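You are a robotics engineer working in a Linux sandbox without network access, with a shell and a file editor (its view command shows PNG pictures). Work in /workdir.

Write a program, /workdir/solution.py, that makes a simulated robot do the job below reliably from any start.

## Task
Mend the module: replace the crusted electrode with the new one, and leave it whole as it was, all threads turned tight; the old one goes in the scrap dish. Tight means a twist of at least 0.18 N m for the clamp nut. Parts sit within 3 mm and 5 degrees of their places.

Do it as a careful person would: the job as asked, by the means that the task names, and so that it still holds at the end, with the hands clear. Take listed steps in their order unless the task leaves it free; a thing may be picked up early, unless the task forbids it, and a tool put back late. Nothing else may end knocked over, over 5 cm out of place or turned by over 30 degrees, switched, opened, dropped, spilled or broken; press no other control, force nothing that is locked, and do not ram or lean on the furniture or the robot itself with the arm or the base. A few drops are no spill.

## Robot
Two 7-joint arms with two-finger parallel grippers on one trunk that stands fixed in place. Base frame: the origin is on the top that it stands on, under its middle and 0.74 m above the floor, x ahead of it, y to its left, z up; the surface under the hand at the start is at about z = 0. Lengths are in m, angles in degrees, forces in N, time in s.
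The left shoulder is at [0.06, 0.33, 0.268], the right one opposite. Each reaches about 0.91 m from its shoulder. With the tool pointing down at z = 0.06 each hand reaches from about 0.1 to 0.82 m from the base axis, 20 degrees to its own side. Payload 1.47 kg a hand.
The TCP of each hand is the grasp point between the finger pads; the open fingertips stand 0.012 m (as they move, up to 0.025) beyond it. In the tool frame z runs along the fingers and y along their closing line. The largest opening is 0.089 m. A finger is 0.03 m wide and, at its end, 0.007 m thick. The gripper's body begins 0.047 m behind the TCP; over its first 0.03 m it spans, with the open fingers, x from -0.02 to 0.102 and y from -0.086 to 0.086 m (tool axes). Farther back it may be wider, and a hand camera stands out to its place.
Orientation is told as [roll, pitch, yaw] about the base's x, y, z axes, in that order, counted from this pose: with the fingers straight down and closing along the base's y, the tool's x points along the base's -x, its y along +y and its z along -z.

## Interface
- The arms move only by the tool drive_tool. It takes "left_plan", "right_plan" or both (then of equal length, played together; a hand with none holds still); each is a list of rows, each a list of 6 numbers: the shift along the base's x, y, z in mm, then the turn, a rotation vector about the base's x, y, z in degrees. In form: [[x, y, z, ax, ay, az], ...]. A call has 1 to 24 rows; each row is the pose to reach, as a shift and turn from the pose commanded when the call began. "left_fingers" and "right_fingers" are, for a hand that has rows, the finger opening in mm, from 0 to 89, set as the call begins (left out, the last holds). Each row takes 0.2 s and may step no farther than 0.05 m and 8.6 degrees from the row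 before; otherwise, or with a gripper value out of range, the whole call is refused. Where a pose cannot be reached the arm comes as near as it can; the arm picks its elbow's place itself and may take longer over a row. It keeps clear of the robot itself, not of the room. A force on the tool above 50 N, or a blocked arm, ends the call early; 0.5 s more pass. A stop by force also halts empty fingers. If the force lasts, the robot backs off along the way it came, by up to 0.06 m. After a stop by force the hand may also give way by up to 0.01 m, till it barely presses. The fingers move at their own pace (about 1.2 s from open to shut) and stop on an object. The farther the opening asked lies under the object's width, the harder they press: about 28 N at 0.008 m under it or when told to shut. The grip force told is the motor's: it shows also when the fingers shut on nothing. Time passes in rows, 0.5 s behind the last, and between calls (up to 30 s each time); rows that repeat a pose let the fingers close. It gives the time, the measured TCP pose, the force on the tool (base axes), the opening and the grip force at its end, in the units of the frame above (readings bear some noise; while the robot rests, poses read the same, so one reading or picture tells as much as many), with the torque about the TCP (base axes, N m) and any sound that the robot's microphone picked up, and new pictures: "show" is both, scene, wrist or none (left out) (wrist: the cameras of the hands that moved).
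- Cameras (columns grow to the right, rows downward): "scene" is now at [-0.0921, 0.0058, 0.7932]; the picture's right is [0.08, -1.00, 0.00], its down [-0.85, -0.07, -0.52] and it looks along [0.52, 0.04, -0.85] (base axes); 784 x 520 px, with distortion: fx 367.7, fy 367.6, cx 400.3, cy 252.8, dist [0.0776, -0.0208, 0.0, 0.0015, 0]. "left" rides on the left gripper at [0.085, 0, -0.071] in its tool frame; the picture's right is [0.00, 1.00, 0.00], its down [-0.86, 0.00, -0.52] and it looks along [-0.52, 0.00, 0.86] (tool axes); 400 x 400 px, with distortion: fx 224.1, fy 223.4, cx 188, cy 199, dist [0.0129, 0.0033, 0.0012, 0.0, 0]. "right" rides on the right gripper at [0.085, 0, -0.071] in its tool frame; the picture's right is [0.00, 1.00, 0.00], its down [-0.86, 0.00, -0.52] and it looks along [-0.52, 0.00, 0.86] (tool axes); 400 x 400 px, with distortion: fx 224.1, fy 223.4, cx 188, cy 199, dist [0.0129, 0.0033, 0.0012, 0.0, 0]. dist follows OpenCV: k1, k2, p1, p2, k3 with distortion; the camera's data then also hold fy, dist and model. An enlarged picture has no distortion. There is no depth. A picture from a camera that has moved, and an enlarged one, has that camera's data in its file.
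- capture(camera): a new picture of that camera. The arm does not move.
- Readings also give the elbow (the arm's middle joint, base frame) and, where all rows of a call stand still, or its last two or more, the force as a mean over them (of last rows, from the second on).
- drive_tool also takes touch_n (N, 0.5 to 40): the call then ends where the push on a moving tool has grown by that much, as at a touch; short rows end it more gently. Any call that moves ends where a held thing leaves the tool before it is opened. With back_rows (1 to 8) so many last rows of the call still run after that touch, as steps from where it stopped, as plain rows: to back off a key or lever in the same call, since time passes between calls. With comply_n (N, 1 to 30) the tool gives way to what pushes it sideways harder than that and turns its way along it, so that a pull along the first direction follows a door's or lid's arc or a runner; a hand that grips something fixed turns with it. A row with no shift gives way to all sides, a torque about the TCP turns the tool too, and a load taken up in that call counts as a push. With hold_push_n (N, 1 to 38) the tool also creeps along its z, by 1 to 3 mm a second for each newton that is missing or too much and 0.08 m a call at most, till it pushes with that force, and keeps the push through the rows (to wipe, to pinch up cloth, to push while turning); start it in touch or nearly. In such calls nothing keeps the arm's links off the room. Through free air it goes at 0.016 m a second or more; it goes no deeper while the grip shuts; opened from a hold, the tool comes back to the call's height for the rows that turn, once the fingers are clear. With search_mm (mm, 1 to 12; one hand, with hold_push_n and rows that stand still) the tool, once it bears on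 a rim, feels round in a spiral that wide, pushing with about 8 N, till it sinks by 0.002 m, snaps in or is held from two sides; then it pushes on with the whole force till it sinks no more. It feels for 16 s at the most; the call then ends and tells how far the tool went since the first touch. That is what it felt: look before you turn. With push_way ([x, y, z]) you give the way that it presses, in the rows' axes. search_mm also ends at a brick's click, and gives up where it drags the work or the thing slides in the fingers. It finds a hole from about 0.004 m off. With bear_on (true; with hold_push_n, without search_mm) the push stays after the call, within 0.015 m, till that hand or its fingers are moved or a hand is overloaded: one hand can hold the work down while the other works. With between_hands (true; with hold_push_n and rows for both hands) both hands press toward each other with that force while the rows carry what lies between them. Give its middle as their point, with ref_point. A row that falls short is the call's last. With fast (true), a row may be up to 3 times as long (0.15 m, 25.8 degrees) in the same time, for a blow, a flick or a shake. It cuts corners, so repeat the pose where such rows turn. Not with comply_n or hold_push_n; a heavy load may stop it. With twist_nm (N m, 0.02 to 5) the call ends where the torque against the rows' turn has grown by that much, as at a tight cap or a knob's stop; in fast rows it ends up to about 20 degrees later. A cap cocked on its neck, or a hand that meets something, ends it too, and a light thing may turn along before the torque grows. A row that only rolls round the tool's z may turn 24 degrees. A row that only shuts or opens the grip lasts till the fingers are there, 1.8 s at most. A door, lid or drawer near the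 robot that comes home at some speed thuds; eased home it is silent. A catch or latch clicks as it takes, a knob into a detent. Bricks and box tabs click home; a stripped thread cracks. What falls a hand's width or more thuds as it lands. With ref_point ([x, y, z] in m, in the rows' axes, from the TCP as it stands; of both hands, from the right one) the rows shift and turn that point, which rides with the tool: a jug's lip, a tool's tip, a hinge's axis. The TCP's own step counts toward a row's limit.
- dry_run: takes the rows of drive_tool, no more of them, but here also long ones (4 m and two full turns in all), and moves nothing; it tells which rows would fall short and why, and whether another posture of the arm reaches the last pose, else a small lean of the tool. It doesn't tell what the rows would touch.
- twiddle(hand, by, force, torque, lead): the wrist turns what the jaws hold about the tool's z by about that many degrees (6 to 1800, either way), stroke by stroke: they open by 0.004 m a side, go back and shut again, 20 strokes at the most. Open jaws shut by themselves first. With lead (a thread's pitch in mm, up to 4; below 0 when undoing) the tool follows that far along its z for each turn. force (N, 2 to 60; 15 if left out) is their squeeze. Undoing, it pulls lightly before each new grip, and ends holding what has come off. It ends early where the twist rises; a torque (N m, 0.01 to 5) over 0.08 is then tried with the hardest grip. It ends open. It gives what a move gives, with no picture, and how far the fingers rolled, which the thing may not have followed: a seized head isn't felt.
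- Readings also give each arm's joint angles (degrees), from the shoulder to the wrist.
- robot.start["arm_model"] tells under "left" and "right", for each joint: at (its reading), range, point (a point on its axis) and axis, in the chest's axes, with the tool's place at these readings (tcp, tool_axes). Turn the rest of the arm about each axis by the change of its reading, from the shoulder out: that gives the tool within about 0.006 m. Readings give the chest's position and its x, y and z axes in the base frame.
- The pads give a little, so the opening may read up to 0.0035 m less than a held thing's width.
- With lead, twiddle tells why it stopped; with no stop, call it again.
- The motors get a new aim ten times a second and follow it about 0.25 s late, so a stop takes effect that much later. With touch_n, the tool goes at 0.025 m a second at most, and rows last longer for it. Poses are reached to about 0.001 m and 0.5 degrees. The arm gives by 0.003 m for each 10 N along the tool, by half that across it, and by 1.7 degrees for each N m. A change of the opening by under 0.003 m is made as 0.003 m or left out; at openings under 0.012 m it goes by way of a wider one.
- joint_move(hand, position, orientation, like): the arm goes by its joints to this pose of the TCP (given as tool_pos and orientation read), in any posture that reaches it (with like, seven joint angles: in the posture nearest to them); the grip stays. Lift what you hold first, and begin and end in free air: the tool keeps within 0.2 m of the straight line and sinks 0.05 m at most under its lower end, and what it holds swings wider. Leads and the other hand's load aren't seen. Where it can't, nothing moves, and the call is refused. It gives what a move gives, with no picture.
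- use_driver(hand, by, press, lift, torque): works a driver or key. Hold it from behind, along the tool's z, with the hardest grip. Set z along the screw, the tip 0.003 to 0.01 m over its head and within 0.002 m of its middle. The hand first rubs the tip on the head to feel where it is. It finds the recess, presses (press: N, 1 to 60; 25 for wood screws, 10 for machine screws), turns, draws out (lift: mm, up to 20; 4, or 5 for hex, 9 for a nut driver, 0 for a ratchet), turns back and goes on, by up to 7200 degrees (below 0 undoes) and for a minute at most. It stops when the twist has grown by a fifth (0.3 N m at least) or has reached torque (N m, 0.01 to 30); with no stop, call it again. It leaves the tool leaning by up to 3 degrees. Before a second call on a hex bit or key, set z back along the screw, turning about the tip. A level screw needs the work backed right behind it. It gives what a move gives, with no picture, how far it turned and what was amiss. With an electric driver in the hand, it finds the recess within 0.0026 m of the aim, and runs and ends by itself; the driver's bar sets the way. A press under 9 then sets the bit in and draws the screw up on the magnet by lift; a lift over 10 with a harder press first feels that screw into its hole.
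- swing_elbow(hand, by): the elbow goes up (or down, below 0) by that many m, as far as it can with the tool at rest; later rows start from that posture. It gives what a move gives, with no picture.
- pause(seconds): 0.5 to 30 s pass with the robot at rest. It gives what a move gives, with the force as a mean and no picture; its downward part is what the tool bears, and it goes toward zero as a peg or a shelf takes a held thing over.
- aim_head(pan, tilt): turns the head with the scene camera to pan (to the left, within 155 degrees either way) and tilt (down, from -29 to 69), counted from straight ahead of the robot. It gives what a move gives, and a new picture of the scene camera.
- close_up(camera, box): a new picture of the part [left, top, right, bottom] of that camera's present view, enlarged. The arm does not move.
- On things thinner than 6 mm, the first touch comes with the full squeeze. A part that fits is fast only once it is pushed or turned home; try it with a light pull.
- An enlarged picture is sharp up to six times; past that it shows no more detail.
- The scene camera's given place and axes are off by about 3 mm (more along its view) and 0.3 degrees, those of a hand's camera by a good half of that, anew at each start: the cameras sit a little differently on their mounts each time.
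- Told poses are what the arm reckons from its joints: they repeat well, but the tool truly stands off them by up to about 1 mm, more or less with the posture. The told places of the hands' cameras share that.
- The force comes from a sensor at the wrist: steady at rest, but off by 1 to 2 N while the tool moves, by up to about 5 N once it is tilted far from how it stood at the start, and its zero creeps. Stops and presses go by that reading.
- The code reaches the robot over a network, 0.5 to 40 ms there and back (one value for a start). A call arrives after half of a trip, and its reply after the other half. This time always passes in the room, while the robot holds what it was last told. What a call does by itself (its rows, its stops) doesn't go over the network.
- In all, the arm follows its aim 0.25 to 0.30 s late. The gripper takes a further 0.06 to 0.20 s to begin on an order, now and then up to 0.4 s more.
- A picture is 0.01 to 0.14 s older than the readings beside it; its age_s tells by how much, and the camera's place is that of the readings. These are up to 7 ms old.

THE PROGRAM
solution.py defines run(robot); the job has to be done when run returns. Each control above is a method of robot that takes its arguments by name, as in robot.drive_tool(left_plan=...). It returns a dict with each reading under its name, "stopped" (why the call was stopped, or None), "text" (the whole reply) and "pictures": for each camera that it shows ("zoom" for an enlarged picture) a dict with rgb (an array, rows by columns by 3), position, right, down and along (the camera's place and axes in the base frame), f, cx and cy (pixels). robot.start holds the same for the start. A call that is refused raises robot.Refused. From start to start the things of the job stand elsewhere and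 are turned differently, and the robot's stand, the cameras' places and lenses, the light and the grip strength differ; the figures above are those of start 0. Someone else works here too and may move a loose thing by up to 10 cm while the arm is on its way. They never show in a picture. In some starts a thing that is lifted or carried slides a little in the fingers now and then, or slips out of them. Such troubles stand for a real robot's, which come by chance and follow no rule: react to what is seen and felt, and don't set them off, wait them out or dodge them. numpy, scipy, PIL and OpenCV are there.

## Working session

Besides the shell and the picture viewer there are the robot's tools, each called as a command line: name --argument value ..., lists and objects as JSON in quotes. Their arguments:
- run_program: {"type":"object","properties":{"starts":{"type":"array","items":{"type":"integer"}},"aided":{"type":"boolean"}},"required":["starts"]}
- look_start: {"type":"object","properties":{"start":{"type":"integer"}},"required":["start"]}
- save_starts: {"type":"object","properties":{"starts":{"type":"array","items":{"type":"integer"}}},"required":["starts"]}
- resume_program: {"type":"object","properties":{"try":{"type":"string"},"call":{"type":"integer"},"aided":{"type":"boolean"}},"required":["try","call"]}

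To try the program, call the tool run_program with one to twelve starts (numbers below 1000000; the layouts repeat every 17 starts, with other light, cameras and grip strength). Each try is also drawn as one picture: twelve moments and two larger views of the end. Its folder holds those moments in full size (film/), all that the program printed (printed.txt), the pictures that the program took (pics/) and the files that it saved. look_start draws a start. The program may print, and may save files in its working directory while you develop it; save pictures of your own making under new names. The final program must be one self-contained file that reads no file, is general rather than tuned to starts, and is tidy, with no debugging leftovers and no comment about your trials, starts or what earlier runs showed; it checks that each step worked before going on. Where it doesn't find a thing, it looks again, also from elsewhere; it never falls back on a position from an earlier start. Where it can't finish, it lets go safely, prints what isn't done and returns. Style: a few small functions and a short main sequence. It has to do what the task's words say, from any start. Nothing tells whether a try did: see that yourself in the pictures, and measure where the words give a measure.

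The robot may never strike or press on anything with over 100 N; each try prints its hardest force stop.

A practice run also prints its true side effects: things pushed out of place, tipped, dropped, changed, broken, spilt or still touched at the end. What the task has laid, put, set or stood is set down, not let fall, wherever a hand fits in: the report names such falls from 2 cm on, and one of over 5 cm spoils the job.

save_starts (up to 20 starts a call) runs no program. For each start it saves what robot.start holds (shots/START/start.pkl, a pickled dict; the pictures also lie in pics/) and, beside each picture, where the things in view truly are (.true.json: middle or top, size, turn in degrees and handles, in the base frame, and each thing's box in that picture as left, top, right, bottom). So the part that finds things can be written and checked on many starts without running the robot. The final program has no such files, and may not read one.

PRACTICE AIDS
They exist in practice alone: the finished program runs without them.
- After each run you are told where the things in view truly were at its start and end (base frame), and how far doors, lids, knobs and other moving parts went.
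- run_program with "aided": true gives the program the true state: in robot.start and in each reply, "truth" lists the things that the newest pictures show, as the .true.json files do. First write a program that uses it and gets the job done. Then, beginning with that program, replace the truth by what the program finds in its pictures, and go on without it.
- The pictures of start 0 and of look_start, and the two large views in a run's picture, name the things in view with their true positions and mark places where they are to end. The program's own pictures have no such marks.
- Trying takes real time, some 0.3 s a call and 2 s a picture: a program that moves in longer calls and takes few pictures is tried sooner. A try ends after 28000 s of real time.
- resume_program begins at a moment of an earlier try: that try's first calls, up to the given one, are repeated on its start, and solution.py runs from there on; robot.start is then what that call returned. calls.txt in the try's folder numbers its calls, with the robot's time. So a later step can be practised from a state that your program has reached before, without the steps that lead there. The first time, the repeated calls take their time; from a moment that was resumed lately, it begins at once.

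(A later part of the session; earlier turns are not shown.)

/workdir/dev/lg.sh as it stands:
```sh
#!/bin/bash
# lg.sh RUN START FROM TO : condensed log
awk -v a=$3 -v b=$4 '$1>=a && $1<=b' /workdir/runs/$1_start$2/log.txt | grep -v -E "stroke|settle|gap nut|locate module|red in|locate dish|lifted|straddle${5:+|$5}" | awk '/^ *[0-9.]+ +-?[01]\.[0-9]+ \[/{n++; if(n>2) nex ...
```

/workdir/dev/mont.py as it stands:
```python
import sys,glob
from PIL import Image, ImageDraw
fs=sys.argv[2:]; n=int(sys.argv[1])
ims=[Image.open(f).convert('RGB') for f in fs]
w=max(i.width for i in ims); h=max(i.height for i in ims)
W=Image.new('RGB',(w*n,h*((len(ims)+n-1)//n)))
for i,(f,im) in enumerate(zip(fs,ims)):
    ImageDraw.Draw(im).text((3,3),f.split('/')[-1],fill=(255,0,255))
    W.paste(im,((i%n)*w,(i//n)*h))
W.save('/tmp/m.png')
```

run_program --starts '[607,608,609,610,611,614,615,616,620,622,623,613]' --aided true

```text
start 607: the program ran to its end; ended at 1012 s after 570 calls; force stops 0; side effects: none; picture: runs/036_start607/film.png
truly, at the start (base frame, m): electrode module middle [0.171, -0.092, 0.061], turned -88.0 degrees; sodium electrode middle [0.169, -0.036, 0.076], turned -88.0 degrees; new electrode middle [0.182, 0.113, 0.023], turned 97.0 degrees; chloride electrode middle [0.171, -0.092, 0.076], turned -88.0 degrees; calcium electrode middle [0.172, -0.12, 0.076], turned -88.0 degrees; reference electrode middle [0.173, -0.148, 0.076], turned -88.0 degrees; clamp bar middle [0.171, -0.092, 0.105], turned -88.0 degrees; clamp nut middle [0.168, -0.004, 0.119], turned -88.0 degrees; clamp nut middle [0.174, -0.18, 0.119], turned -88.0 degrees; electrode cover middle [0.171, -0.092, 0.1], turned -88.0 degrees; crusted electrode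 middle [0.17, -0.064, 0.076], turned -88.0 degrees; dish top [0.289, -0.304, 0.004], turned 137.0 degrees; module leaflet middle [0.548, -0.325, 0.133], turned -70.0 degrees; scrap dish middle [0.289, -0.304, 0.013], turned 137.0 degrees; black electrode plate middle [0.34, -0.777, 0.038], turned -90.0 degrees
truly, at the end (base frame, m): electrode module middle [0.171, -0.093, 0.061], turned -89.0 degrees; sodium electrode middle [0.169, -0.037, 0.076], turned -88.0 degrees; new electrode middle [0.17, -0.066, 0.076], turned 91.0 degrees; chloride electrode middle [0.171, -0.093, 0.076], turned -89.0 degrees; calcium electrode middle [0.171, -0.121, 0.076], turned -89.0 degrees; reference electrode middle [0.172, -0.149, 0.076], turned -89.0 degrees; clamp bar middle [0.17, -0.093, 0.105], turned -89.0 degrees; clamp nut middle [0.169, -0.005, 0.119], turned 107.0 degrees; clamp nut middle [0.173, -0.181, 0.119], turned -137.0 degrees; electrode cover middle [0.171, -0.093, 0.1], turned -89.0 degrees; crusted electrode middle [0.296, -0.312, 0.027], turned 1.0 degrees; dish top [0.29, -0.305, 0.004], turned 137.0 degrees; module leaflet middle [0.548, -0.325, 0.133], turned -70.0 degrees; scrap dish middle [0.29, -0.305, 0.013], turned 137.0 degrees
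 179.2 SETBACK staged drop of the nut
 423.1 SETBACK staged drop of the crusted electrode

start 608: the program ran to its end; ended at 1110 s after 629 calls; force stops 0; side effects: none; picture: runs/036_start608/film.png
truly, at the start (base frame, m): electrode module middle [0.534, 0.06, 0.061], turned 168.0 degrees; sodium electrode middle [0.589, 0.048, 0.076], turned 168.0 degrees; new electrode middle [0.854, 0.133, 0.023], turned 51.0 degrees; chloride electrode middle [0.534, 0.06, 0.076], turned 168.0 degrees; calcium electrode middle [0.507, 0.066, 0.076], turned 168.0 degrees; reference electrode middle [0.479, 0.072, 0.076], turned 168.0 degrees; clamp bar middle [0.534, 0.06, 0.105], turned 168.0 degrees; clamp nut middle [0.62, 0.041, 0.119], turned 168.0 degrees; clamp nut middle [0.448, 0.079, 0.119], turned 168.0 degrees; electrode cover middle [0.534, 0.06, 0.1], turned 168.0 degrees; crusted electrode middle [0.561, 0.054, 0.076], turned 168.0 degrees; dish top [0.282, 0.16, 0.004], turned -94.0 degrees; scrap dish middle [0.282, 0.16, 0.013], turned -94.0 degrees; module leaflet middle [0.574, -0.183, 0.133], turned 177.0 degrees
truly, at the end (base frame, m): electrode module middle [0.533, 0.06, 0.061], turned 168.0 degrees; sodium electrode middle [0.588, 0.048, 0.076], turned 168.0 degrees; new electrode middle [0.56, 0.054, 0.076], turned 168.0 degrees; chloride electrode middle [0.533, 0.06, 0.076], turned 168.0 degrees; calcium electrode middle [0.506, 0.066, 0.076], turned 168.0 degrees; reference electrode middle [0.478, 0.072, 0.076], turned 168.0 degrees; clamp bar middle [0.533, 0.06, 0.105], turned 168.0 degrees; clamp nut middle [0.619, 0.042, 0.119], turned -111.0 degrees; clamp nut middle [0.447, 0.079, 0.119], turned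 54.0 degrees; electrode cover middle [0.533, 0.06, 0.1], turned 168.0 degrees; crusted electrode middle [0.285, 0.161, 0.027], turned 37.0 degrees; dish top [0.283, 0.16, 0.004], turned -94.0 degrees; module leaflet middle [0.574, -0.183, 0.133], turned 177.0 degrees
 311.5 SETBACK staged drop of the nut
 431.1 SETBACK staged drop of the crusted electrode
 467.5 SETBACK staged drop of the crusted electrode

start 609: the program ran to its end; ended at 1065 s after 602 calls; force stops 0; side effects: none; picture: runs/036_start609/film.png
truly, at the start (base frame, m): electrode module middle [0.475, 0.149, 0.061], turned -156.0 degrees; sodium electrode middle [0.526, 0.172, 0.076], turned -156.0 degrees; new electrode middle [0.849, -0.05, 0.023], turned -171.0 degrees; chloride electrode middle [0.475, 0.149, 0.076], turned -156.0 degrees; calcium electrode middle [0.45, 0.137, 0.076], turned -156.0 degrees; reference electrode middle [0.424, 0.126, 0.076], turned -156.0 degrees; clamp bar middle [0.475, 0.149, 0.105], turned -156.0 degrees; clamp nut middle [0.555, 0.185, 0.119], turned -156.0 degrees; clamp nut middle [0.395, 0.113, 0.119], turned -156.0 degrees; electrode cover middle [0.475, 0.149, 0.1], turned -156.0 degrees; crusted electrode middle [0.501, 0.16, 0.076], turned -156.0 degrees; dish top [0.161, 0.047, 0.004], turned 174.0 degrees; module leaflet middle [0.445, -0.264, 0.133], turned -162.0 degrees; scrap dish middle [0.161, 0.047, 0.013], turned 174.0 degrees
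truly, at the end (base frame, m): electrode module middle [0.475, 0.149, 0.061], turned -155.0 degrees; sodium electrode middle [0.526, 0.172, 0.076], turned -156.0 degrees; new electrode middle [0.5, 0.16, 0.076], turned -155.0 degrees; chloride electrode middle [0.475, 0.149, 0.076], turned -155.0 degrees; calcium electrode middle [0.45, 0.138, 0.076], turned -155.0 degrees; reference electrode middle [0.424, 0.126, 0.076], turned -155.0 degrees; clamp bar middle [0.476, 0.149, 0.105], turned -155.0 degrees; clamp nut middle [0.555, 0.186, 0.119], turned 103.0 degrees; clamp nut middle [0.395, 0.113, 0.119], turned 131.0 degrees; electrode cover middle [0.475, 0.149, 0.1], turned -155.0 degrees; crusted electrode middle [0.163, 0.048, 0.027], turned -141.0 degrees; dish top [0.162, 0.047, 0.004], turned 174.0 degrees; module leaflet middle [0.445, -0.264, 0.133], turned -162.0 degrees
  65.9 SETBACK staged drop of the cover
 193.2 SETBACK staged drop of the nut
 341.9 SETBACK staged drop of the nut
 416.7 SETBACK staged drop of the bar

start 610: the program ran to its end; ended at 983 s after 586 calls; force stops 0; side effects: none; picture: runs/036_start610/film.png
truly, at the start (base frame, m): electrode module middle [0.416, 0.22, 0.061], turned -91.0 degrees; sodium electrode middle [0.417, 0.276, 0.076], turned -91.0 degrees; new electrode middle [0.481, 0.434, 0.023], turned 67.0 degrees; chloride electrode middle [0.416, 0.22, 0.076], turned -91.0 degrees; calcium electrode middle [0.416, 0.192, 0.076], turned -91.0 degrees; reference electrode middle [0.415, 0.164, 0.076], turned -91.0 degrees; clamp bar middle [0.416, 0.22, 0.105], turned -91.0 degrees; clamp nut middle [0.418, 0.308, 0.119], turned -91.0 degrees; clamp nut middle [0.415, 0.132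, 0.119], turned -91.0 degrees; electrode cover middle [0.416, 0.22, 0.1], turned -91.0 degrees; crusted electrode middle [0.417, 0.248, 0.076], turned -91.0 degrees; dish top [0.16, -0.024, 0.004], turned -154.0 degrees; module leaflet middle [0.498, -0.061, 0.133], turned -138.0 degrees
truly, at the end (base frame, m): electrode module middle [0.416, 0.22, 0.061], turned -91.0 degrees; sodium electrode middle [0.417, 0.276, 0.076], turned -91.0 degrees; new electrode middle [0.417, 0.248, 0.076], turned 89.0 degrees; chloride electrode middle [0.416, 0.22, 0.076], turned -91.0 degrees; calcium electrode middle [0.416, 0.192, 0.076], turned -91.0 degrees; reference electrode middle [0.415, 0.164, 0.076], turned -91.0 degrees; clamp bar middle [0.417, 0.22, 0.105], turned -91.0 degrees; clamp nut middle [0.417, 0.308, 0.119], turned -132.0 degrees; clamp nut middle [0.415, 0.132, 0.119], turned -67.0 degrees; electrode cover middle [0.416, 0.22, 0.1], turned -91.0 degrees; crusted electrode middle [0.16, -0.022, 0.027], turned -109.0 degrees; dish top [0.16, -0.024, 0.004], turned -154.0 degrees
  61.1 SETBACK staged drop of the cover
 196.8 SETBACK staged drop of the nut
 351.6 SETBACK staged drop of the nut
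 389.9 SETBACK staged drop of the nut

start 611: the program ran to its end; ended at 1082 s after 627 calls; force stops 0; side effects: none; picture: runs/036_start611/film.png
truly, at the start (base frame, m): electrode module middle [0.463, -0.09, 0.061], turned 8.0 degrees; sodium electrode middle [0.407, -0.097, 0.076], turned 8.0 degrees; new electrode middle [0.116, -0.159, 0.023], turned -14.0 degrees; chloride electrode middle [0.463, -0.09, 0.076], turned 8.0 degrees; calcium electrode middle [0.491, -0.086, 0.076], turned 8.0 degrees; reference electrode middle [0.518, -0.082, 0.076], turned 8.0 degrees; clamp bar middle [0.463, -0.09, 0.105], turned 8.0 degrees; clamp nut middle [0.376, -0.102, 0.119], turned 8.0 degrees; clamp nut middle [0.55, -0.078, 0.119], turned 8.0 degrees; electrode cover middle [0.463, -0.09, 0.1], turned 8.0 degrees; crusted electrode middle [0.435, -0.094, 0.076], turned 8.0 degrees; dish top [0.677, 0.073, 0.004], turned -32.0 degrees; module leaflet middle [0.343, 0.15, 0.133], turned 13.0 degrees; scrap dish middle [0.677, 0.073, 0.013], turned -32.0 degrees
truly, at the end (base frame, m): electrode module middle [0.463, -0.09, 0.061], turned 8.0 degrees; sodium electrode middle [0.407, -0.097, 0.076], turned 8.0 degrees; new electrode middle [0.435, -0.094, 0.076], turned 8.0 degrees; chloride electrode middle [0.463, -0.09, 0.076], turned 8.0 degrees; calcium electrode middle [0.49, -0.086, 0.076], turned 8.0 degrees; reference electrode middle [0.518, -0.082, 0.076], turned 8.0 degrees; clamp bar middle [0.463, -0.089, 0.105], turned 8.0 degrees; clamp nut middle [0.376, -0.102, 0.119], turned -165.0 degrees; clamp nut middle [0.55, -0.078, 0.119], turned -116.0 degrees; electrode cover middle [0.463, -0.09, 0.1], turned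 8.0 degrees; crusted electrode middle [0.673, 0.072, 0.027], turned 12.0 degrees; dish top [0.677, 0.072, 0.004], turned -32.0 degrees; module leaflet middle [0.343, 0.15, 0.133], turned 13.0 degrees
  60.7 SETBACK staged drop of the cover
 192.1 SETBACK staged drop of the nut
 430.5 SETBACK staged drop of the crusted electrode
 651.5 SETBACK the bar has moved

start 614: the program ran to its end; ended at 7837 s after 2275 calls; force stops 0; side effects: pressed on gel set leaflet with the arm or base; picture: runs/036_start614/film.png
truly, at the start (base frame, m): electrode module middle [0.342, 0.414, 0.061], turned 166.0 degrees; sodium electrode middle [0.396, 0.4, 0.076], turned 166.0 degrees; new electrode middle [0.518, 0.438, 0.023], turned -36.0 degrees; chloride electrode middle [0.342, 0.414, 0.076], turned 166.0 degrees; calcium electrode middle [0.314, 0.421, 0.076], turned 166.0 degrees; reference electrode middle [0.287, 0.427, 0.076], turned 166.0 degrees; clamp bar middle [0.342, 0.414, 0.105], turned 166.0 degrees; clamp nut middle [0.427, 0.392, 0.119], turned 166.0 degrees; electrode cover middle [0.342, 0.414, 0.1], turned 166.0 degrees; crusted electrode middle [0.369, 0.407, 0.076], turned 166.0 degrees; dish top [0.259, 0.161, 0.004], turned -178.0 degrees; module leaflet middle [0.521, 0.004, 0.133], turned -138.0 degrees; scrap dish middle [0.259, 0.161, 0.013], turned -178.0 degrees
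truly, at the end (base frame, m): electrode module middle [0.341, 0.414, 0.061], turned 166.0 degrees; sodium electrode middle [0.396, 0.4, 0.076], turned 166.0 degrees; new electrode middle [0.368, 0.407, 0.076], turned -15.0 degrees; chloride electrode middle [0.341, 0.414, 0.076], turned 166.0 degrees; calcium electrode middle [0.314, 0.421, 0.076], turned 166.0 degrees; reference electrode middle [0.287, 0.427, 0.076], turned 166.0 degrees; clamp bar middle [0.329, 0.298, 0.033], turned 56.0 degrees; clamp nut middle [0.36, 0.27, 0.008], turned -3.0 degrees; clamp nut middle [0.44, 0.25, 0.008], turned -29.0 degrees; electrode cover middle [0.5, 0.649, 0.055], turned 180.0 degrees; crusted electrode middle [0.27, 0.163, 0.027], turned -46.0 degrees; dish top [0.26, 0.16, 0.004], turned -178.0 degrees
  60.7 SETBACK staged drop of the cover
  89.6 SETBACK staged drop of the cover
 376.2 SETBACK staged drop of the bar
 861.0 SETBACK the bar is nowhere to be seen
1352.3 SETBACK the bar is nowhere to be seen
1988.2 SETBACK the bar is nowhere to be seen
2384.7 SETBACK the right arm fell short: stopped (right hand): the arm was blocked (upper arm on something outside); the commanded pose is now the measured one
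2750.9 SETBACK the right arm fell short: stopped (right hand): the arm was blocked (upper arm on something outside); the commanded pose is now the measured one
3164.9 SETBACK the bar is nowhere to be seen
3595.0 SETBACK the bar is nowhere to be seen
3992.3 SETBACK the bar is nowhere to be seen
4272.3 SETBACK staged drop of the crusted electrode
4475.9 SETBACK the bar is not where it was
4688.9 SETBACK the bar is not where it was
5064.9 SETBACK the bar is nowhere to be seen
5316.7 SETBACK the bar is not where it was
5715.9 SETBACK the right arm finds no clear way
6099.7 SETBACK the bar is nowhere to be seen
6366.5 SETBACK the bar is not where it was
6713.6 SETBACK the bar is nowhere to be seen
7045.9 SETBACK the bar is nowhere to be seen
7416.4 SETBACK the bar is nowhere to be seen
7828.1 SETBACK the left arm finds no clear way
7828.1 SETBACK the left arm finds no clear way
Stopped because the left arm finds no clear way. Not done: put the bar on, screw a nut tight, screw a nut tight, put the cover on, draw the hands back

start 615: the program ran to its end; ended at 1256 s after 675 calls; force stops 0; side effects: none; picture: runs/036_start615/film.png
truly, at the start (base frame, m): electrode module middle [0.585, -0.004, 0.061], turned 148.0 degrees; sodium electrode middle [0.632, -0.034, 0.076], turned 148.0 degrees; new electrode middle [0.745, 0.125, 0.023], turned -98.0 degrees; chloride electrode middle [0.585, -0.004, 0.076], turned 148.0 degrees; calcium electrode middle [0.561, 0.011, 0.076], turned 148.0 degrees; reference electrode middle [0.538, 0.026, 0.076], turned 148.0 degrees; clamp bar middle [0.585, -0.004, 0.105], turned 148.0 degrees; clamp nut middle [0.659, -0.051, 0.119], turned 148.0 degrees; clamp nut middle [0.51, 0.043, 0.119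], turned 148.0 degrees; electrode cover middle [0.585, -0.004, 0.1], turned 148.0 degrees; crusted electrode middle [0.608, -0.019, 0.076], turned 148.0 degrees; dish top [0.295, 0.094, 0.004], turned -69.0 degrees; module leaflet middle [0.546, -0.279, 0.133], turned -169.0 degrees; scrap dish middle [0.295, 0.094, 0.013], turned -69.0 degrees
truly, at the end (base frame, m): electrode module middle [0.585, -0.004, 0.061], turned 148.0 degrees; sodium electrode middle [0.632, -0.035, 0.076], turned 147.0 degrees; new electrode middle [0.608, -0.02, 0.076], turned -32.0 degrees; chloride electrode middle [0.584, -0.005, 0.076], turned 148.0 degrees; calcium electrode middle [0.561, 0.01, 0.076], turned 148.0 degrees; reference electrode middle [0.537, 0.025, 0.076], turned 148.0 degrees; clamp bar middle [0.585, -0.004, 0.105], turned 147.0 degrees; clamp nut middle [0.659, -0.051, 0.119], turned -152.0 degrees; clamp nut middle [0.51, 0.043, 0.119], turned -127.0 degrees; electrode cover middle [0.585, -0.004, 0.1], turned 148.0 degrees; crusted electrode middle [0.296, 0.094, 0.027], turned 155.0 degrees; dish top [0.295, 0.095, 0.004], turned -69.0 degrees; module leaflet middle [0.546, -0.279, 0.133], turned -169.0 degrees
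 189.9 SETBACK staged drop of the nut
 398.6 SETBACK staged drop of the bar
 474.0 SETBACK staged drop of the crusted electrode

start 616: the program ran to its end; ended at 4138 s after 1142 calls; force stops 3, the hardest at 50 N; side effects: none; picture: runs/036_start616/film.png
truly, at the start (base frame, m): electrode module middle [0.209, 0.074, 0.061], turned -142.0 degrees; sodium electrode middle [0.253, 0.108, 0.076], turned -142.0 degrees; new electrode middle [0.189, 0.37, 0.023], turned -36.0 degrees; chloride electrode middle [0.209, 0.074, 0.076], turned -142.0 degrees; calcium electrode middle [0.187, 0.057, 0.076], turned -142.0 degrees; reference electrode middle [0.164, 0.04, 0.076], turned -142.0 degrees; clamp bar middle [0.209, 0.074, 0.105], turned -142.0 degrees; clamp nut middle [0.278, 0.128, 0.119], turned -142.0 degrees; clamp nut middle [0.139, 0.02, 0.119], turned -142.0 degrees; electrode cover middle [0.209, 0.074, 0.1], turned -142.0 degrees; crusted electrode middle [0.231, 0.091, 0.076], turned -142.0 degrees; dish top [0.202, -0.191, 0.004], turned -83.0 degrees; module leaflet middle [0.497, 0.09, 0.133], turned -82.0 degrees
truly, at the end (base frame, m): electrode module middle [0.209, 0.074, 0.061], turned -142.0 degrees; sodium electrode middle [0.253, 0.108, 0.076], turned -142.0 degrees; new electrode middle [0.189, 0.37, 0.023], turned -36.0 degrees; chloride electrode middle [0.209, 0.074, 0.076], turned -142.0 degrees; calcium electrode middle [0.187, 0.057, 0.076], turned -142.0 degrees; reference electrode middle [0.165, 0.04, 0.076], turned -142.0 degrees; clamp bar middle [0.212, 0.072, 0.117], turned -140.0 degrees; clamp nut middle [0.218, -0.071, 0.008], turned 176.0 degrees; clamp nut middle [0.299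, -0.032, 0.008], turned -171.0 degrees; electrode cover middle [0.46, 0.448, 0.055], turned -140.0 degrees; crusted electrode middle [0.231, 0.091, 0.076], turned -142.0 degrees; dish top [0.202, -0.191, 0.004], turned -83.0 degrees; casting gate middle [0.29, -0.553, 0.025], turned -90.0 degrees; casting gate middle [0.29, -0.511, 0.025], turned -90.0 degrees; red electrode plate middle [0.29, -0.469, 0.038], turned -90.0 degrees; black electrode plate middle [0.29, -0.427, 0.038], turned -90.0 degrees
 369.1 SETBACK staged drop of the bar
 747.8 SETBACK joint_move was refused: it found no way there; nothing moved
1297.8 SETBACK the right arm fell short: None
1299.0 SETBACK the right arm fell short: stopped (right hand): the force on the tool passed its limit at 50 N (the readings are from after the stop); the commanded pose is now the measured one
1748.1 SETBACK the right arm fell short: None
2212.7 SETBACK the right arm fell short: None
2617.7 SETBACK the right arm fell short: None
3046.5 SETBACK the right arm fell short: None
3047.5 SETBACK the right arm fell short: stopped (right hand): the force on the tool passed its limit at 50 N (the readings are from after the stop); the commanded pose is now the measured one
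3394.7 SETBACK joint_move was refused: it found no way there; nothing moved
3761.0 SETBACK joint_move was refused: it found no way there; nothing moved
4133.9 SETBACK the right arm fell short: None
Stopped because the right arm fell short: None. Not done: take the bar off, find the crusted electrode, scrap the crusted electrode, fit the new electrode, put the bar on, screw a nut tight, screw a nut tight, put the cover on, draw the hands back

start 620: the program ran to its end; ended at 1148 s after 610 calls; force stops 0; side effects: none; picture: runs/036_start620/film.png
truly, at the start (base frame, m): electrode module middle [0.276, 0.19, 0.061], turned -157.0 degrees; sodium electrode middle [0.328, 0.212, 0.076], turned -157.0 degrees; new electrode middle [0.336, 0.394, 0.023], turned -100.0 degrees; chloride electrode middle [0.276, 0.19, 0.076], turned -157.0 degrees; calcium electrode middle [0.251, 0.179, 0.076], turned -157.0 degrees; reference electrode middle [0.225, 0.167, 0.076], turned -157.0 degrees; clamp bar middle [0.276, 0.19, 0.105], turned -157.0 degrees; clamp nut middle [0.357, 0.224, 0.119], turned -157.0 degrees; clamp nut middle [0.196, 0.155, 0.119], turned -157.0 degrees; electrode cover middle [0.276, 0.19, 0.1], turned -157.0 degrees; crusted electrode middle [0.302, 0.201, 0.076], turned -157.0 degrees; dish top [0.144, -0.028, 0.004], turned -158.0 degrees; module leaflet middle [0.466, -0.047, 0.133], turned -146.0 degrees; scrap dish middle [0.144, -0.028, 0.013], turned -158.0 degrees
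truly, at the end (base frame, m): electrode module middle [0.277, 0.19, 0.061], turned -157.0 degrees; sodium electrode middle [0.328, 0.211, 0.076], turned -157.0 degrees; new electrode middle [0.302, 0.2, 0.076], turned -157.0 degrees; chloride electrode middle [0.277, 0.19, 0.076], turned -157.0 degrees; calcium electrode middle [0.251, 0.179, 0.076], turned -157.0 degrees; reference electrode middle [0.225, 0.168, 0.076], turned -157.0 degrees; clamp bar middle [0.277, 0.19, 0.105], turned -158.0 degrees; clamp nut middle [0.358, 0.224, 0.119], turned -54.0 degrees; clamp nut middle [0.195, 0.156, 0.119], turned -17.0 degrees; electrode cover middle [0.277, 0.19, 0.1], turned -157.0 degrees; crusted electrode middle [0.144, -0.024, 0.027], turned -70.0 degrees; dish top [0.145, -0.028, 0.004], turned -158.0 degrees
 282.1 SETBACK staged drop of the nut
 322.1 SETBACK staged drop of the nut
 413.4 SETBACK staged drop of the crusted electrode
 449.6 SETBACK staged drop of the crusted electrode
 701.0 SETBACK the nut has moved

start 622: the program ran to its end; ended at 1323 s after 741 calls; force stops 0; side effects: none; picture: runs/036_start622/film.png
truly, at the start (base frame, m): electrode module middle [0.237, 0.072, 0.061], turned -127.0 degrees; sodium electrode middle [0.27, 0.117, 0.076], turned -127.0 degrees; new electrode middle [0.01, -0.149, 0.023], turned 4.0 degrees; chloride electrode middle [0.237, 0.072, 0.076], turned -127.0 degrees; calcium electrode middle [0.22, 0.049, 0.076], turned -127.0 degrees; reference electrode middle [0.204, 0.027, 0.076], turned -127.0 degrees; clamp bar middle [0.237, 0.072, 0.105], turned -127.0 degrees; clamp nut middle [0.29, 0.142, 0.119], turned -127.0 degrees; clamp nut middle [0.185, 0.001,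 0.119], turned -127.0 degrees; electrode cover middle [0.237, 0.072, 0.1], turned -127.0 degrees; crusted electrode middle [0.254, 0.094, 0.076], turned -127.0 degrees; dish top [0.221, -0.215, 0.004], turned -85.0 degrees; module leaflet middle [0.512, -0.109, 0.133], turned -93.0 degrees; scrap dish middle [0.221, -0.215, 0.013], turned -85.0 degrees
truly, at the end (base frame, m): electrode module middle [0.237, 0.072, 0.061], turned -127.0 degrees; sodium electrode middle [0.271, 0.117, 0.076], turned -127.0 degrees; new electrode middle [0.253, 0.094, 0.076], turned 53.0 degrees; chloride electrode middle [0.237, 0.072, 0.076], turned -127.0 degrees; calcium electrode middle [0.22, 0.049, 0.076], turned -127.0 degrees; reference electrode middle [0.204, 0.027, 0.076], turned -127.0 degrees; clamp bar middle [0.237, 0.071, 0.105], turned -127.0 degrees; clamp nut middle [0.289, 0.143, 0.119], turned 124.0 degrees; clamp nut middle [0.184, 0.001, 0.119], turned 64.0 degrees; electrode cover middle [0.237, 0.072, 0.1], turned -127.0 degrees; crusted electrode middle [0.22, -0.214, 0.027], turned 140.0 degrees; dish top [0.222, -0.216, 0.004], turned -85.0 degrees; module leaflet middle [0.512, -0.109, 0.133], turned -93.0 degrees
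  63.5 SETBACK staged drop of the cover
 203.7 SETBACK staged drop of the nut
 247.9 SETBACK the nut is upside down
 405.0 SETBACK staged drop of the nut
 524.1 SETBACK staged drop of the crusted electrode
 618.8 SETBACK joint_move was refused: it found no way there; nothing moved
 803.1 SETBACK the nut is upside down

start 623: the program ran to its end; ended at 4032 s after 1106 calls; force stops 2, the hardest at 50 N; side effects: none; picture: runs/036_start623/film.png
truly, at the start (base frame, m): electrode module middle [0.235, 0.104, 0.061], turned -125.0 degrees; sodium electrode middle [0.267, 0.149, 0.076], turned -125.0 degrees; new electrode middle [0.25, 0.305, 0.023], turned 123.0 degrees; chloride electrode middle [0.235, 0.104, 0.076], turned -125.0 degrees; calcium electrode middle [0.218, 0.081, 0.076], turned -125.0 degrees; reference electrode middle [0.202, 0.058, 0.076], turned -125.0 degrees; clamp bar middle [0.235, 0.104, 0.105], turned -125.0 degrees; clamp nut middle [0.286, 0.175, 0.119], turned -125.0 degrees; clamp nut middle [0.184, 0.032, 0.119], turned -125.0 degrees; electrode cover middle [0.235, 0.104, 0.1], turned -125.0 degrees; crusted electrode middle [0.251, 0.127, 0.076], turned -125.0 degrees; dish top [0.203, -0.178, 0.004], turned -71.0 degrees; module leaflet middle [0.515, 0.218, 0.133], turned -88.0 degrees
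truly, at the end (base frame, m): electrode module middle [0.234, 0.104, 0.061], turned -125.0 degrees; sodium electrode middle [0.267, 0.149, 0.076], turned -125.0 degrees; new electrode middle [0.251, 0.127, 0.076], turned 54.0 degrees; chloride electrode middle [0.234, 0.104, 0.076], turned -125.0 degrees; calcium electrode middle [0.218, 0.081, 0.076], turned -125.0 degrees; reference electrode middle [0.202, 0.058, 0.076], turned -126.0 degrees; clamp bar middle [0.337, 0.037, 0.01], turned -144.0 degrees; clamp nut middle [0.36, 0.311, 0.008], turned -11.0 degrees; clamp nut middle [0.141, -0.071, 0.008], turned -66.0 degrees; electrode cover middle [0.373, -0.128, 0.055], turned -83.0 degrees; crusted electrode middle [0.202, -0.179, 0.027], turned -116.0 degrees; dish top [0.203, -0.179, 0.004], turned -71.0 degrees; casting gate middle [0.29, -0.553, 0.025], turned -90.0 degrees; casting gate middle [0.29, -0.511, 0.025], turned -90.0 degrees; red electrode plate middle [0.29, -0.469, 0.038], turned -90.0 degrees; black electrode plate middle [0.29, -0.427, 0.038], turned -90.0 degrees
 319.7 SETBACK staged drop of the bar
 507.2 SETBACK the left hand touched something on its way down
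 898.5 SETBACK the bar is nowhere to be seen
1307.5 SETBACK the right arm fell short: None
1308.6 SETBACK the right arm fell short: stopped (right hand): the force on the tool passed its limit at 50 N (the readings are from after the stop); the commanded pose is now the measured one
1722.7 SETBACK the right arm fell short: None
1781.8 SETBACK the left hand touched something on its way down
2244.3 SETBACK the right arm fell short: None
2656.7 SETBACK the bar is nowhere to be seen
3051.8 SETBACK the right arm fell short: None
3347.1 SETBACK the bar is nowhere to be seen
3706.0 SETBACK the right arm fell short: None
4028.0 SETBACK the right arm fell short: None
Stopped because the right arm fell short: None. Not done: put the bar on, screw a nut tight, screw a nut tight, put the cover on, draw the hands back

start 613: the program ran to its end; ended at 981 s after 533 calls; force stops 0; side effects: none; picture: runs/036_start613/film.png
truly, at the start (base frame, m): electrode module middle [0.6, -0.156, 0.061], turned 110.0 degrees; sodium electrode middle [0.62, -0.208, 0.076], turned 110.0 degrees; new electrode middle [0.609, -0.346, 0.023], turned 44.0 degrees; chloride electrode middle [0.6, -0.156, 0.076], turned 110.0 degrees; calcium electrode middle [0.591, -0.129, 0.076], turned 110.0 degrees; reference electrode middle [0.581, -0.103, 0.076], turned 110.0 degrees; clamp bar middle [0.6, -0.155, 0.105], turned 110.0 degrees; clamp nut middle [0.631, -0.238, 0.119], turned 110.0 degrees; clamp nut middle [0.57, -0.073, 0.119], turned 110.0 degrees; electrode cover middle [0.6, -0.156, 0.1], turned 110.0 degrees; crusted electrode middle [0.61, -0.182, 0.076], turned 110.0 degrees; dish top [0.556, 0.083, 0.004], turned -12.0 degrees; module leaflet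 middle [0.416, -0.205, 0.133], turned 92.0 degrees; scrap dish middle [0.556, 0.083, 0.013], turned -12.0 degrees
truly, at the end (base frame, m): electrode module middle [0.6, -0.156, 0.061], turned 110.0 degrees; sodium electrode middle [0.619, -0.208, 0.076], turned 110.0 degrees; new electrode middle [0.61, -0.182, 0.076], turned 111.0 degrees; chloride electrode middle [0.6, -0.156, 0.076], turned 110.0 degrees; calcium electrode middle [0.59, -0.13, 0.076], turned 110.0 degrees; reference electrode middle [0.58, -0.103, 0.076], turned 110.0 degrees; clamp bar middle [0.601, -0.156, 0.105], turned 110.0 degrees; clamp nut middle [0.631, -0.238, 0.119], turned -68.0 degrees; clamp nut middle [0.57, -0.073, 0.119], turned -95.0 degrees; electrode cover middle [0.6, -0.156, 0.1], turned 110.0 degrees; crusted electrode middle [0.558, 0.082, 0.027], turned 123.0 degrees; dish top [0.557, 0.083, 0.004], turned -12.0 degrees; module leaflet middle [0.416, -0.205, 0.133], turned 92.0 degrees
 325.4 SETBACK staged drop of the bar
```

```bash
cd /workdir; echo 614; bash dev/lg.sh 036 614 370 520 "travel|hold" | head -24; echo 616; bash dev/lg.sh 036 616 365 480 "travel|hold" | head -16; echo 623; bash dev/lg.sh 036 623 319 345; bash dev/lg.sh 036 623 495 560 | head; cat > dev/pv.py <<'EOF'
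"""pv.py RUN START T0 T1 ... : names of hand pictures in a time window"""
import glob,sys
d=f'/workdir/runs/{sys.argv[1]}_start{sys.argv[2]}'
caps=[float(l.split()[1]) for l in open(d+'/calls.txt') if l.split()[3].startswith('capture')]
pics=[f for f in sorted(glob.glob(d+'/pics/*.png'),key=lambda f:int(f.split('/')[-1].split('_')[0])) if '/000_' not in f and 'scene' not in f]
print(*[p for p,t in zip(pics,caps) if float(sys.argv[3])<t<float(sys.argv[4])])
EOF
python3 dev/mont.py 4 $(python3 dev/pv.py 036 614 376.3 395) $(python3 dev/pv.py 036 616 369.2 388) $(python3 dev/pv.py 036 623 507.3 526)
```

```text
614
 370.8 gap bar 0.02 27.7 [ 0.1 -0.5  0. ]
 372.7 carry bar 69 up to 0.167, ends 0.016 over
 376.2 slip bar at [0.348 0.413 0.14 ] staged
 376.2 SETBACK staged drop of the bar
 392.9 inspect bar [{[0.329, 0.298, 0.033], 'yaw': 56.0, 'tilt': 16}]
 392.9     0.42 [0.322 0.296 0.055] tilt 10 te -7.8 -0.7 yaw -4.6 z 0.033/0.061 tilt 16/10
 392.9     0.42 [0.322 0.296 0.055] tilt 10 te -7.8 -0.7 yaw -4.6 z 0.033/0.061 tilt 16/10
 392.9 sweep bar []
 425.2 sweep bar ['0.69 0.763 -0.351', '0.66 0.954 -0.248', '0.61 0.981 0.094', '0.61 0.981 0.094', '0.60 0.947 -0.241', '0.53 0.854 -0.273']
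 453.5 inspect bar [{[0.329, 0.298, 0.033], 'yaw': 56.0, 'tilt': 16}]
 453.5     0.44 [ 0.851 -0.309  0.01 ] tilt 90 te 519.3 -601.8 yaw 73.5 z 0.033/0.010 tilt 16/90
 453.5     0.41 [ 0.548 -0.224  0.01 ] tilt 90 te 222.9 -526.6 yaw -19.5 z 0.033/0.010 tilt 16/90
 493.4 inspect bar [{[0.329, 0.298, 0.033], 'yaw': 56.0, 'tilt': 16}]
616
 366.4 carry bar 37 up to 0.167, ends 0.017 over
 369.1 slip bar at [0.21  0.075 0.141] staged
 369.1 SETBACK staged drop of the bar
 385.1 inspect bar [{[0.212, 0.072, 0.117], 'yaw': -140.0, 'tilt': 8}]
 385.1     0.42 [0.213 0.073 0.12 ] tilt 1 te 1.5 0.5 yaw -0.1 z 0.117/0.126 tilt 8/1
 385.1     0.40 [0.213 0.071 0.111] tilt 9 te 0.6 -0.3 yaw 0.8 z 0.117/0.117 tilt 8/9
 385.1 sweep bar []
 418.9 sweep bar ['0.62 0.921 0.042', '0.51 0.662 -0.056', '0.51 0.662 -0.056', '0.47 0.253 0.006', '0.47 0.935 0.182', '0.46 0.675 0.546']
 449.1 inspect bar [{[0.212, 0.072, 0.117], 'yaw': -140.0, 'tilt': 8}]
 449.1     0.26 [ 0.716 -0.046  0.01 ] tilt 90 te 497.6 -118.1 yaw -82.0 z 0.117/0.010 tilt 8/90
 449.1     0.26 [ 0.716 -0.071  0.01 ] tilt 90 te 497.8 -142.9 yaw -63.9 z 0.117/0.010 tilt 8/90
623
 319.7 slip bar at [0.245 0.09  0.14 ] staged
 319.7 SETBACK staged drop of the bar
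 336.4 inspect bar [{[0.337, 0.037, 0.01], 'yaw': -144.0, 'tilt': 90}]
 336.4     0.58 [0.333 0.042 0.01 ] tilt 90 te -0.6 -0.0 yaw -1.9 z 0.010/0.010 tilt 90/90
 336.4     0.50 [0.33  0.055 0.01 ] tilt 90 te -4.0 12.8 yaw -47.1 z 0.010/0.010 tilt 90/90
 336.4 == find the crusted el
 497.4 confirm new el 1.0 (0.4 0.4 -0.0 | 0.0 -0.0 0.2)
 497.4 == put the bar on
 507.2 SETBACK the left hand touched something on its way down
 524.8 inspect bar [{[0.337, 0.037, 0.01], 'yaw': -144.0, 'tilt': 90}]
 524.8     0.49 [0.34  0.033 0.012] tilt 82 te -1.0 0.7 yaw 2.7 z 0.010/0.013 tilt 90/82
 524.8     0.49 [0.333 0.042 0.01 ] tilt 90 te -0.8 0.6 yaw -35.5 z 0.010/0.010 tilt 90/90
 524.8 sweep bar []
 560.0 sweep bar ['0.65 0.936 0.055', '0.65 0.709 0.370', '0.65 0.709 0.370', '0.64 0.334 0.060', '0.58 0.596 0.569', '0.57 0.697 0.486']
```

```bash
cd /workdir; wc -l src/*.py; ls runs | tail -15; cat src/a_base.py
```

```text
  195 src/a_base.py
  242 src/b_vision.py
  191 src/c_arm.py
  351 src/d_plan.py
  635 src/e_job.py
 1614 total
034_start605
034_start606
035_start605
036_start607
036_start608
036_start609
036_start610
036_start611
036_start613
036_start614
036_start615
036_start616
036_start620
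036_start622
036_start623
"""Mend the electrode module: open it, swap the crusted electrode for the new one, close it again.

Lengths are in metres and angles in degrees. A pose is a 4 x 4 matrix in the base frame; a part's
own frame has its origin under its middle and its x axis along its length.
"""
from contextlib import suppress
from dataclasses import dataclass
from itertools import product

import cv2
import numpy as np
from scipy import ndimage, optimize
from scipy.spatial.distance import cdist
from scipy.spatial.transform import Rotation


class Setback(Exception):
    """A step did not work."""


class Blocked(Setback):
    """An arm did not get where it was sent."""


# ---------------------------------------------------------------- geometry

DOWN = np.diag([-1.0, 1.0, -1.0, 1.0])  # the tool with its fingers straight down


def frame(position, rotation):
    pose = np.eye(4)
    pose[:3, :3], pose[:3, 3] = rotation, position
    return pose


def at(x=0.0, y=0.0, z=0.0, yaw=0.0, pitch=0.0):
    return frame([x, y, z], Rotation.from_euler("ZY", [yaw, pitch], degrees=True).as_matrix())


def apply(pose, points):
    return np.asarray(points) @ pose[:3, :3].T + pose[:3, 3]


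def yaw_of(pose):
    return np.degrees(np.arctan2(-pose[0, 1], pose[1, 1]))


def tilt_of(pose):
    """The angle between a pose's z axis and straight up."""
    return np.degrees(np.arccos(np.clip(pose[2, 2], -1, 1)))


def wrap(angle, period=360):
    return (angle + period / 2) % period - period / 2


def apart(one, other):
    """The level distance between two poses."""
    return np.linalg.norm(one[:2, 3] - other[:2, 3])


def difference(start, goal):
    """The shift (m) and the rotation vector (degrees) from one pose to another, in base axes."""
    turn = Rotation.from_matrix(goal[:3, :3] @ start[:3, :3].T).as_rotvec(degrees=True)
    return np.r_[goal[:3, 3] - start[:3, 3], turn]


def displaced(pose, change):
    """A pose shifted (m) and turned (a rotation vector in degrees) along the base axes."""
    return frame(pose[:3, 3] + change[:3], Rotation.from_rotvec(change[3:], degrees=True).as_matrix() @ pose[:3, :3])


def matches(one, other, distance, angle):
    change = difference(one, other)
    return np.linalg.norm(change[:3]) < distance and np.linalg.norm(change[3:]) < angle


def box(length, width, bottom, top, x=0.0):
    return np.array([[x + a * length / 2, b * width / 2, z]
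                     for a in (-1, 1) for b in (-1, 1) for z in (bottom, top)])


def disc(diameter, z, x=0.0):
    """A flat face that looks up; with its points reversed it looks down."""
    angle = np.linspace(0, 2 * np.pi, 24, endpoint=False)
    return np.c_[x + diameter / 2 * np.cos(angle), diameter / 2 * np.sin(angle), np.full(24, z)]


def balls(corners, radius=0.008):
    """Balls (rows of x, y, z, radius) that fill the box around some corners."""
    low, high = corners.min(0), corners.max(0)
    inset = np.minimum(radius * 0.7, (high - low) / 2)
    ticks = [np.linspace(a, b, int((b - a) / (2.4 * radius) + 1.9)) for a, b in zip(low + inset, high - inset)]
    points = np.stack(np.meshgrid(*ticks), -1).reshape(-1, 3)
    return np.c_[points, np.full(len(points), radius)]


def moved(pose, shape):
    return np.c_[apply(pose, shape[:, :3]), shape[:, 3]]


def bottom_of(shape):
    return (shape[:, 2] - shape[:, 3]).min()


# ---------------------------------------------------------------- parts

# A cue weighs red, green and blue so that a part stands out from what is around it.
DARK, YELLOW, RED = (-1 / 3, -1 / 3, -1 / 3), (0.25, 0.75, -1), (1, -1.5, 0.5)
GREEN, BLUE, BROWN, ANY_EDGE = (-1, 1, 0), (-1, 0, 1), (1, 0, -1), None

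STUDS = (-0.088, 0.088)  # their places along the module
PITCH = 0.001  # of the studs' thread
NUT_DOWN, NUT_FREE = 0.111, 0.117  # a nut's height on the bar, and at the start of the thread
TIGHT = 0.33  # N m, well over the 0.18 asked for

# The ways in which a part can lie, from upright to upside down.
UPRIGHT, ON_SIDE, UPSIDE_DOWN = at(), at(yaw=-90) @ at(pitch=90) @ at(yaw=90), at(pitch=180)
ON_END, ASLANT = at(pitch=90), at(yaw=-90) @ at(pitch=60) @ at(yaw=90)

# The module's base, plate, rack, outer electrodes and studs.
MODULE_SOLIDS = [box(0.24, 0.11, 0, 0.045), box(0.214, 0.05, 0.045, 0.051), box(0.148, 0.035, 0.051, 0.073),
                 *(box(0.022, 0.026, 0.053, 0.099, x) for x in (-0.056, 0.056)),
                 *(box(0.006, 0.006, 0.051, 0.121, x) for x in STUDS)]


@dataclass(eq=False)
class Part:
    name: str
    shape: np.ndarray  # balls that fill it
    marks: list  # what a camera sees of it: (corners of a convex solid or of a face, cue)
    knob: np.ndarray = None  # corners of the box that the fingers may take
    seat: np.ndarray = None  # its place in the module's frame
    ways: tuple = (UPRIGHT,)
    seated: bool = False
    round: bool = False
    pose: np.ndarray = None  # when it is not seated
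    lost: bool = False  # then the pose is where it was last known to be

    @property
    def corners(self):
        return np.concatenate([np.zeros((1, 3))] + [corners for corners, _ in self.marks])

    def resting(self, way):
        """Its pose when it lies in some way on the origin, with its first mark over that."""
        middle = apply(way, self.marks[0][0]).mean(0)
        return at(*-middle[:2], -apply(way, self.corners)[:, 2].min()) @ way

    def width(self, hold):
        """Its width between the fingers, given its pose in the tool's frame."""
        return np.ptp(self.knob, axis=0)[np.argmax(np.abs(hold[1, :3]))]


def make_module():
    solids = [box(0.24, 0.11, 0, 0.045), box(0.2, 0.04, 0.045, 0.099), *(box(0, 0, 0.1, 0.122, x) for x in STUDS)]
    return Part("module", np.concatenate([balls(solid) for solid in solids]), [(box(0.214, 0.0498, 0.045, 0.051), DARK)])


def make_cover():
    hood, handle = box(0.22, 0.056, 0, 0.092), box(0.0475, 0.0138, 0.092, 0.11)
    return Part("cover", np.r_[balls(hood), balls(handle)], [(handle, DARK), (hood, ANY_EDGE)],
                box(0.05, 0.014, 0.094, 0.11), at(z=0.0455), (UPRIGHT, ON_SIDE), seated=True)


def make_nut(x):
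    ring = np.r_[disc(0.0276, 0.004), disc(0.0276, 0.016)]
    marks = [(disc(0.0182, 0.016), YELLOW), (disc(0.0182, 0)[::-1], YELLOW), (ring, DARK)]
    return Part("nut", balls(disc(0.028, 0.008)), marks, box(0.0276, 0.0276, 0.0015, 0.016),
                at(x, z=NUT_DOWN), (UPRIGHT, ON_SIDE), seated=True, round=True)


def make_bar():
    body = box(0.2, 0.02, 0, 0.012)
    return Part("bar", balls(body), [(body, ANY_EDGE)] + [(disc(0.0072, 0.012, x), DARK) for x in STUDS],
                box(0.2, 0.02, 0.001, 0.012), at(z=0.099), (UPRIGHT, ON_SIDE), seated=True)


def make_electrode(name, x, cap, body=ANY_EDGE, seated=True):
    marks = [(box(0.0221, 0.026, 0.04, 0.046), cap), (box(0.0221, 0.026, 0, 0.046), body)]
    return Part(name, balls(marks[1][0]), marks, box(0.022, 0.026, 0.023, 0.046), at(x, z=0.053),
                (UPRIGHT, ON_SIDE, ON_END, UPSIDE_DOWN), seated)


def make_dish():
    shape, rounded = balls(box(0.11, 0.09, 0, 0.025)), box(0.094, 0.074, 0, 0.0215)[:, None] + disc(0.016, 0)[::2]
    return Part("dish", shape[(np.abs(shape[:, :2]) > [0.045, 0.035]).any(1)], [(rounded.reshape(-1, 3), YELLOW)])


LEAFLET_FOOT = np.array([[-0.21, -0.096, 0], [0.21, -0.096, 0], [0.21, 0.096, 0], [-0.21, 0.096, 0]])
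LEAFLET_SHEET = np.array([[-0.21, -0.096, 0], [0.21, -0.096, 0], [0.21, 0.05, 0.265], [-0.21, 0.05, 0.265]])


def make_leaflet():
    layers = np.linspace(LEAFLET_FOOT, LEAFLET_SHEET[[3, 2, 2, 3]], 10)
    return Part("leaflet", np.concatenate([balls(corners, 0.015) for corners in layers]), [])
```

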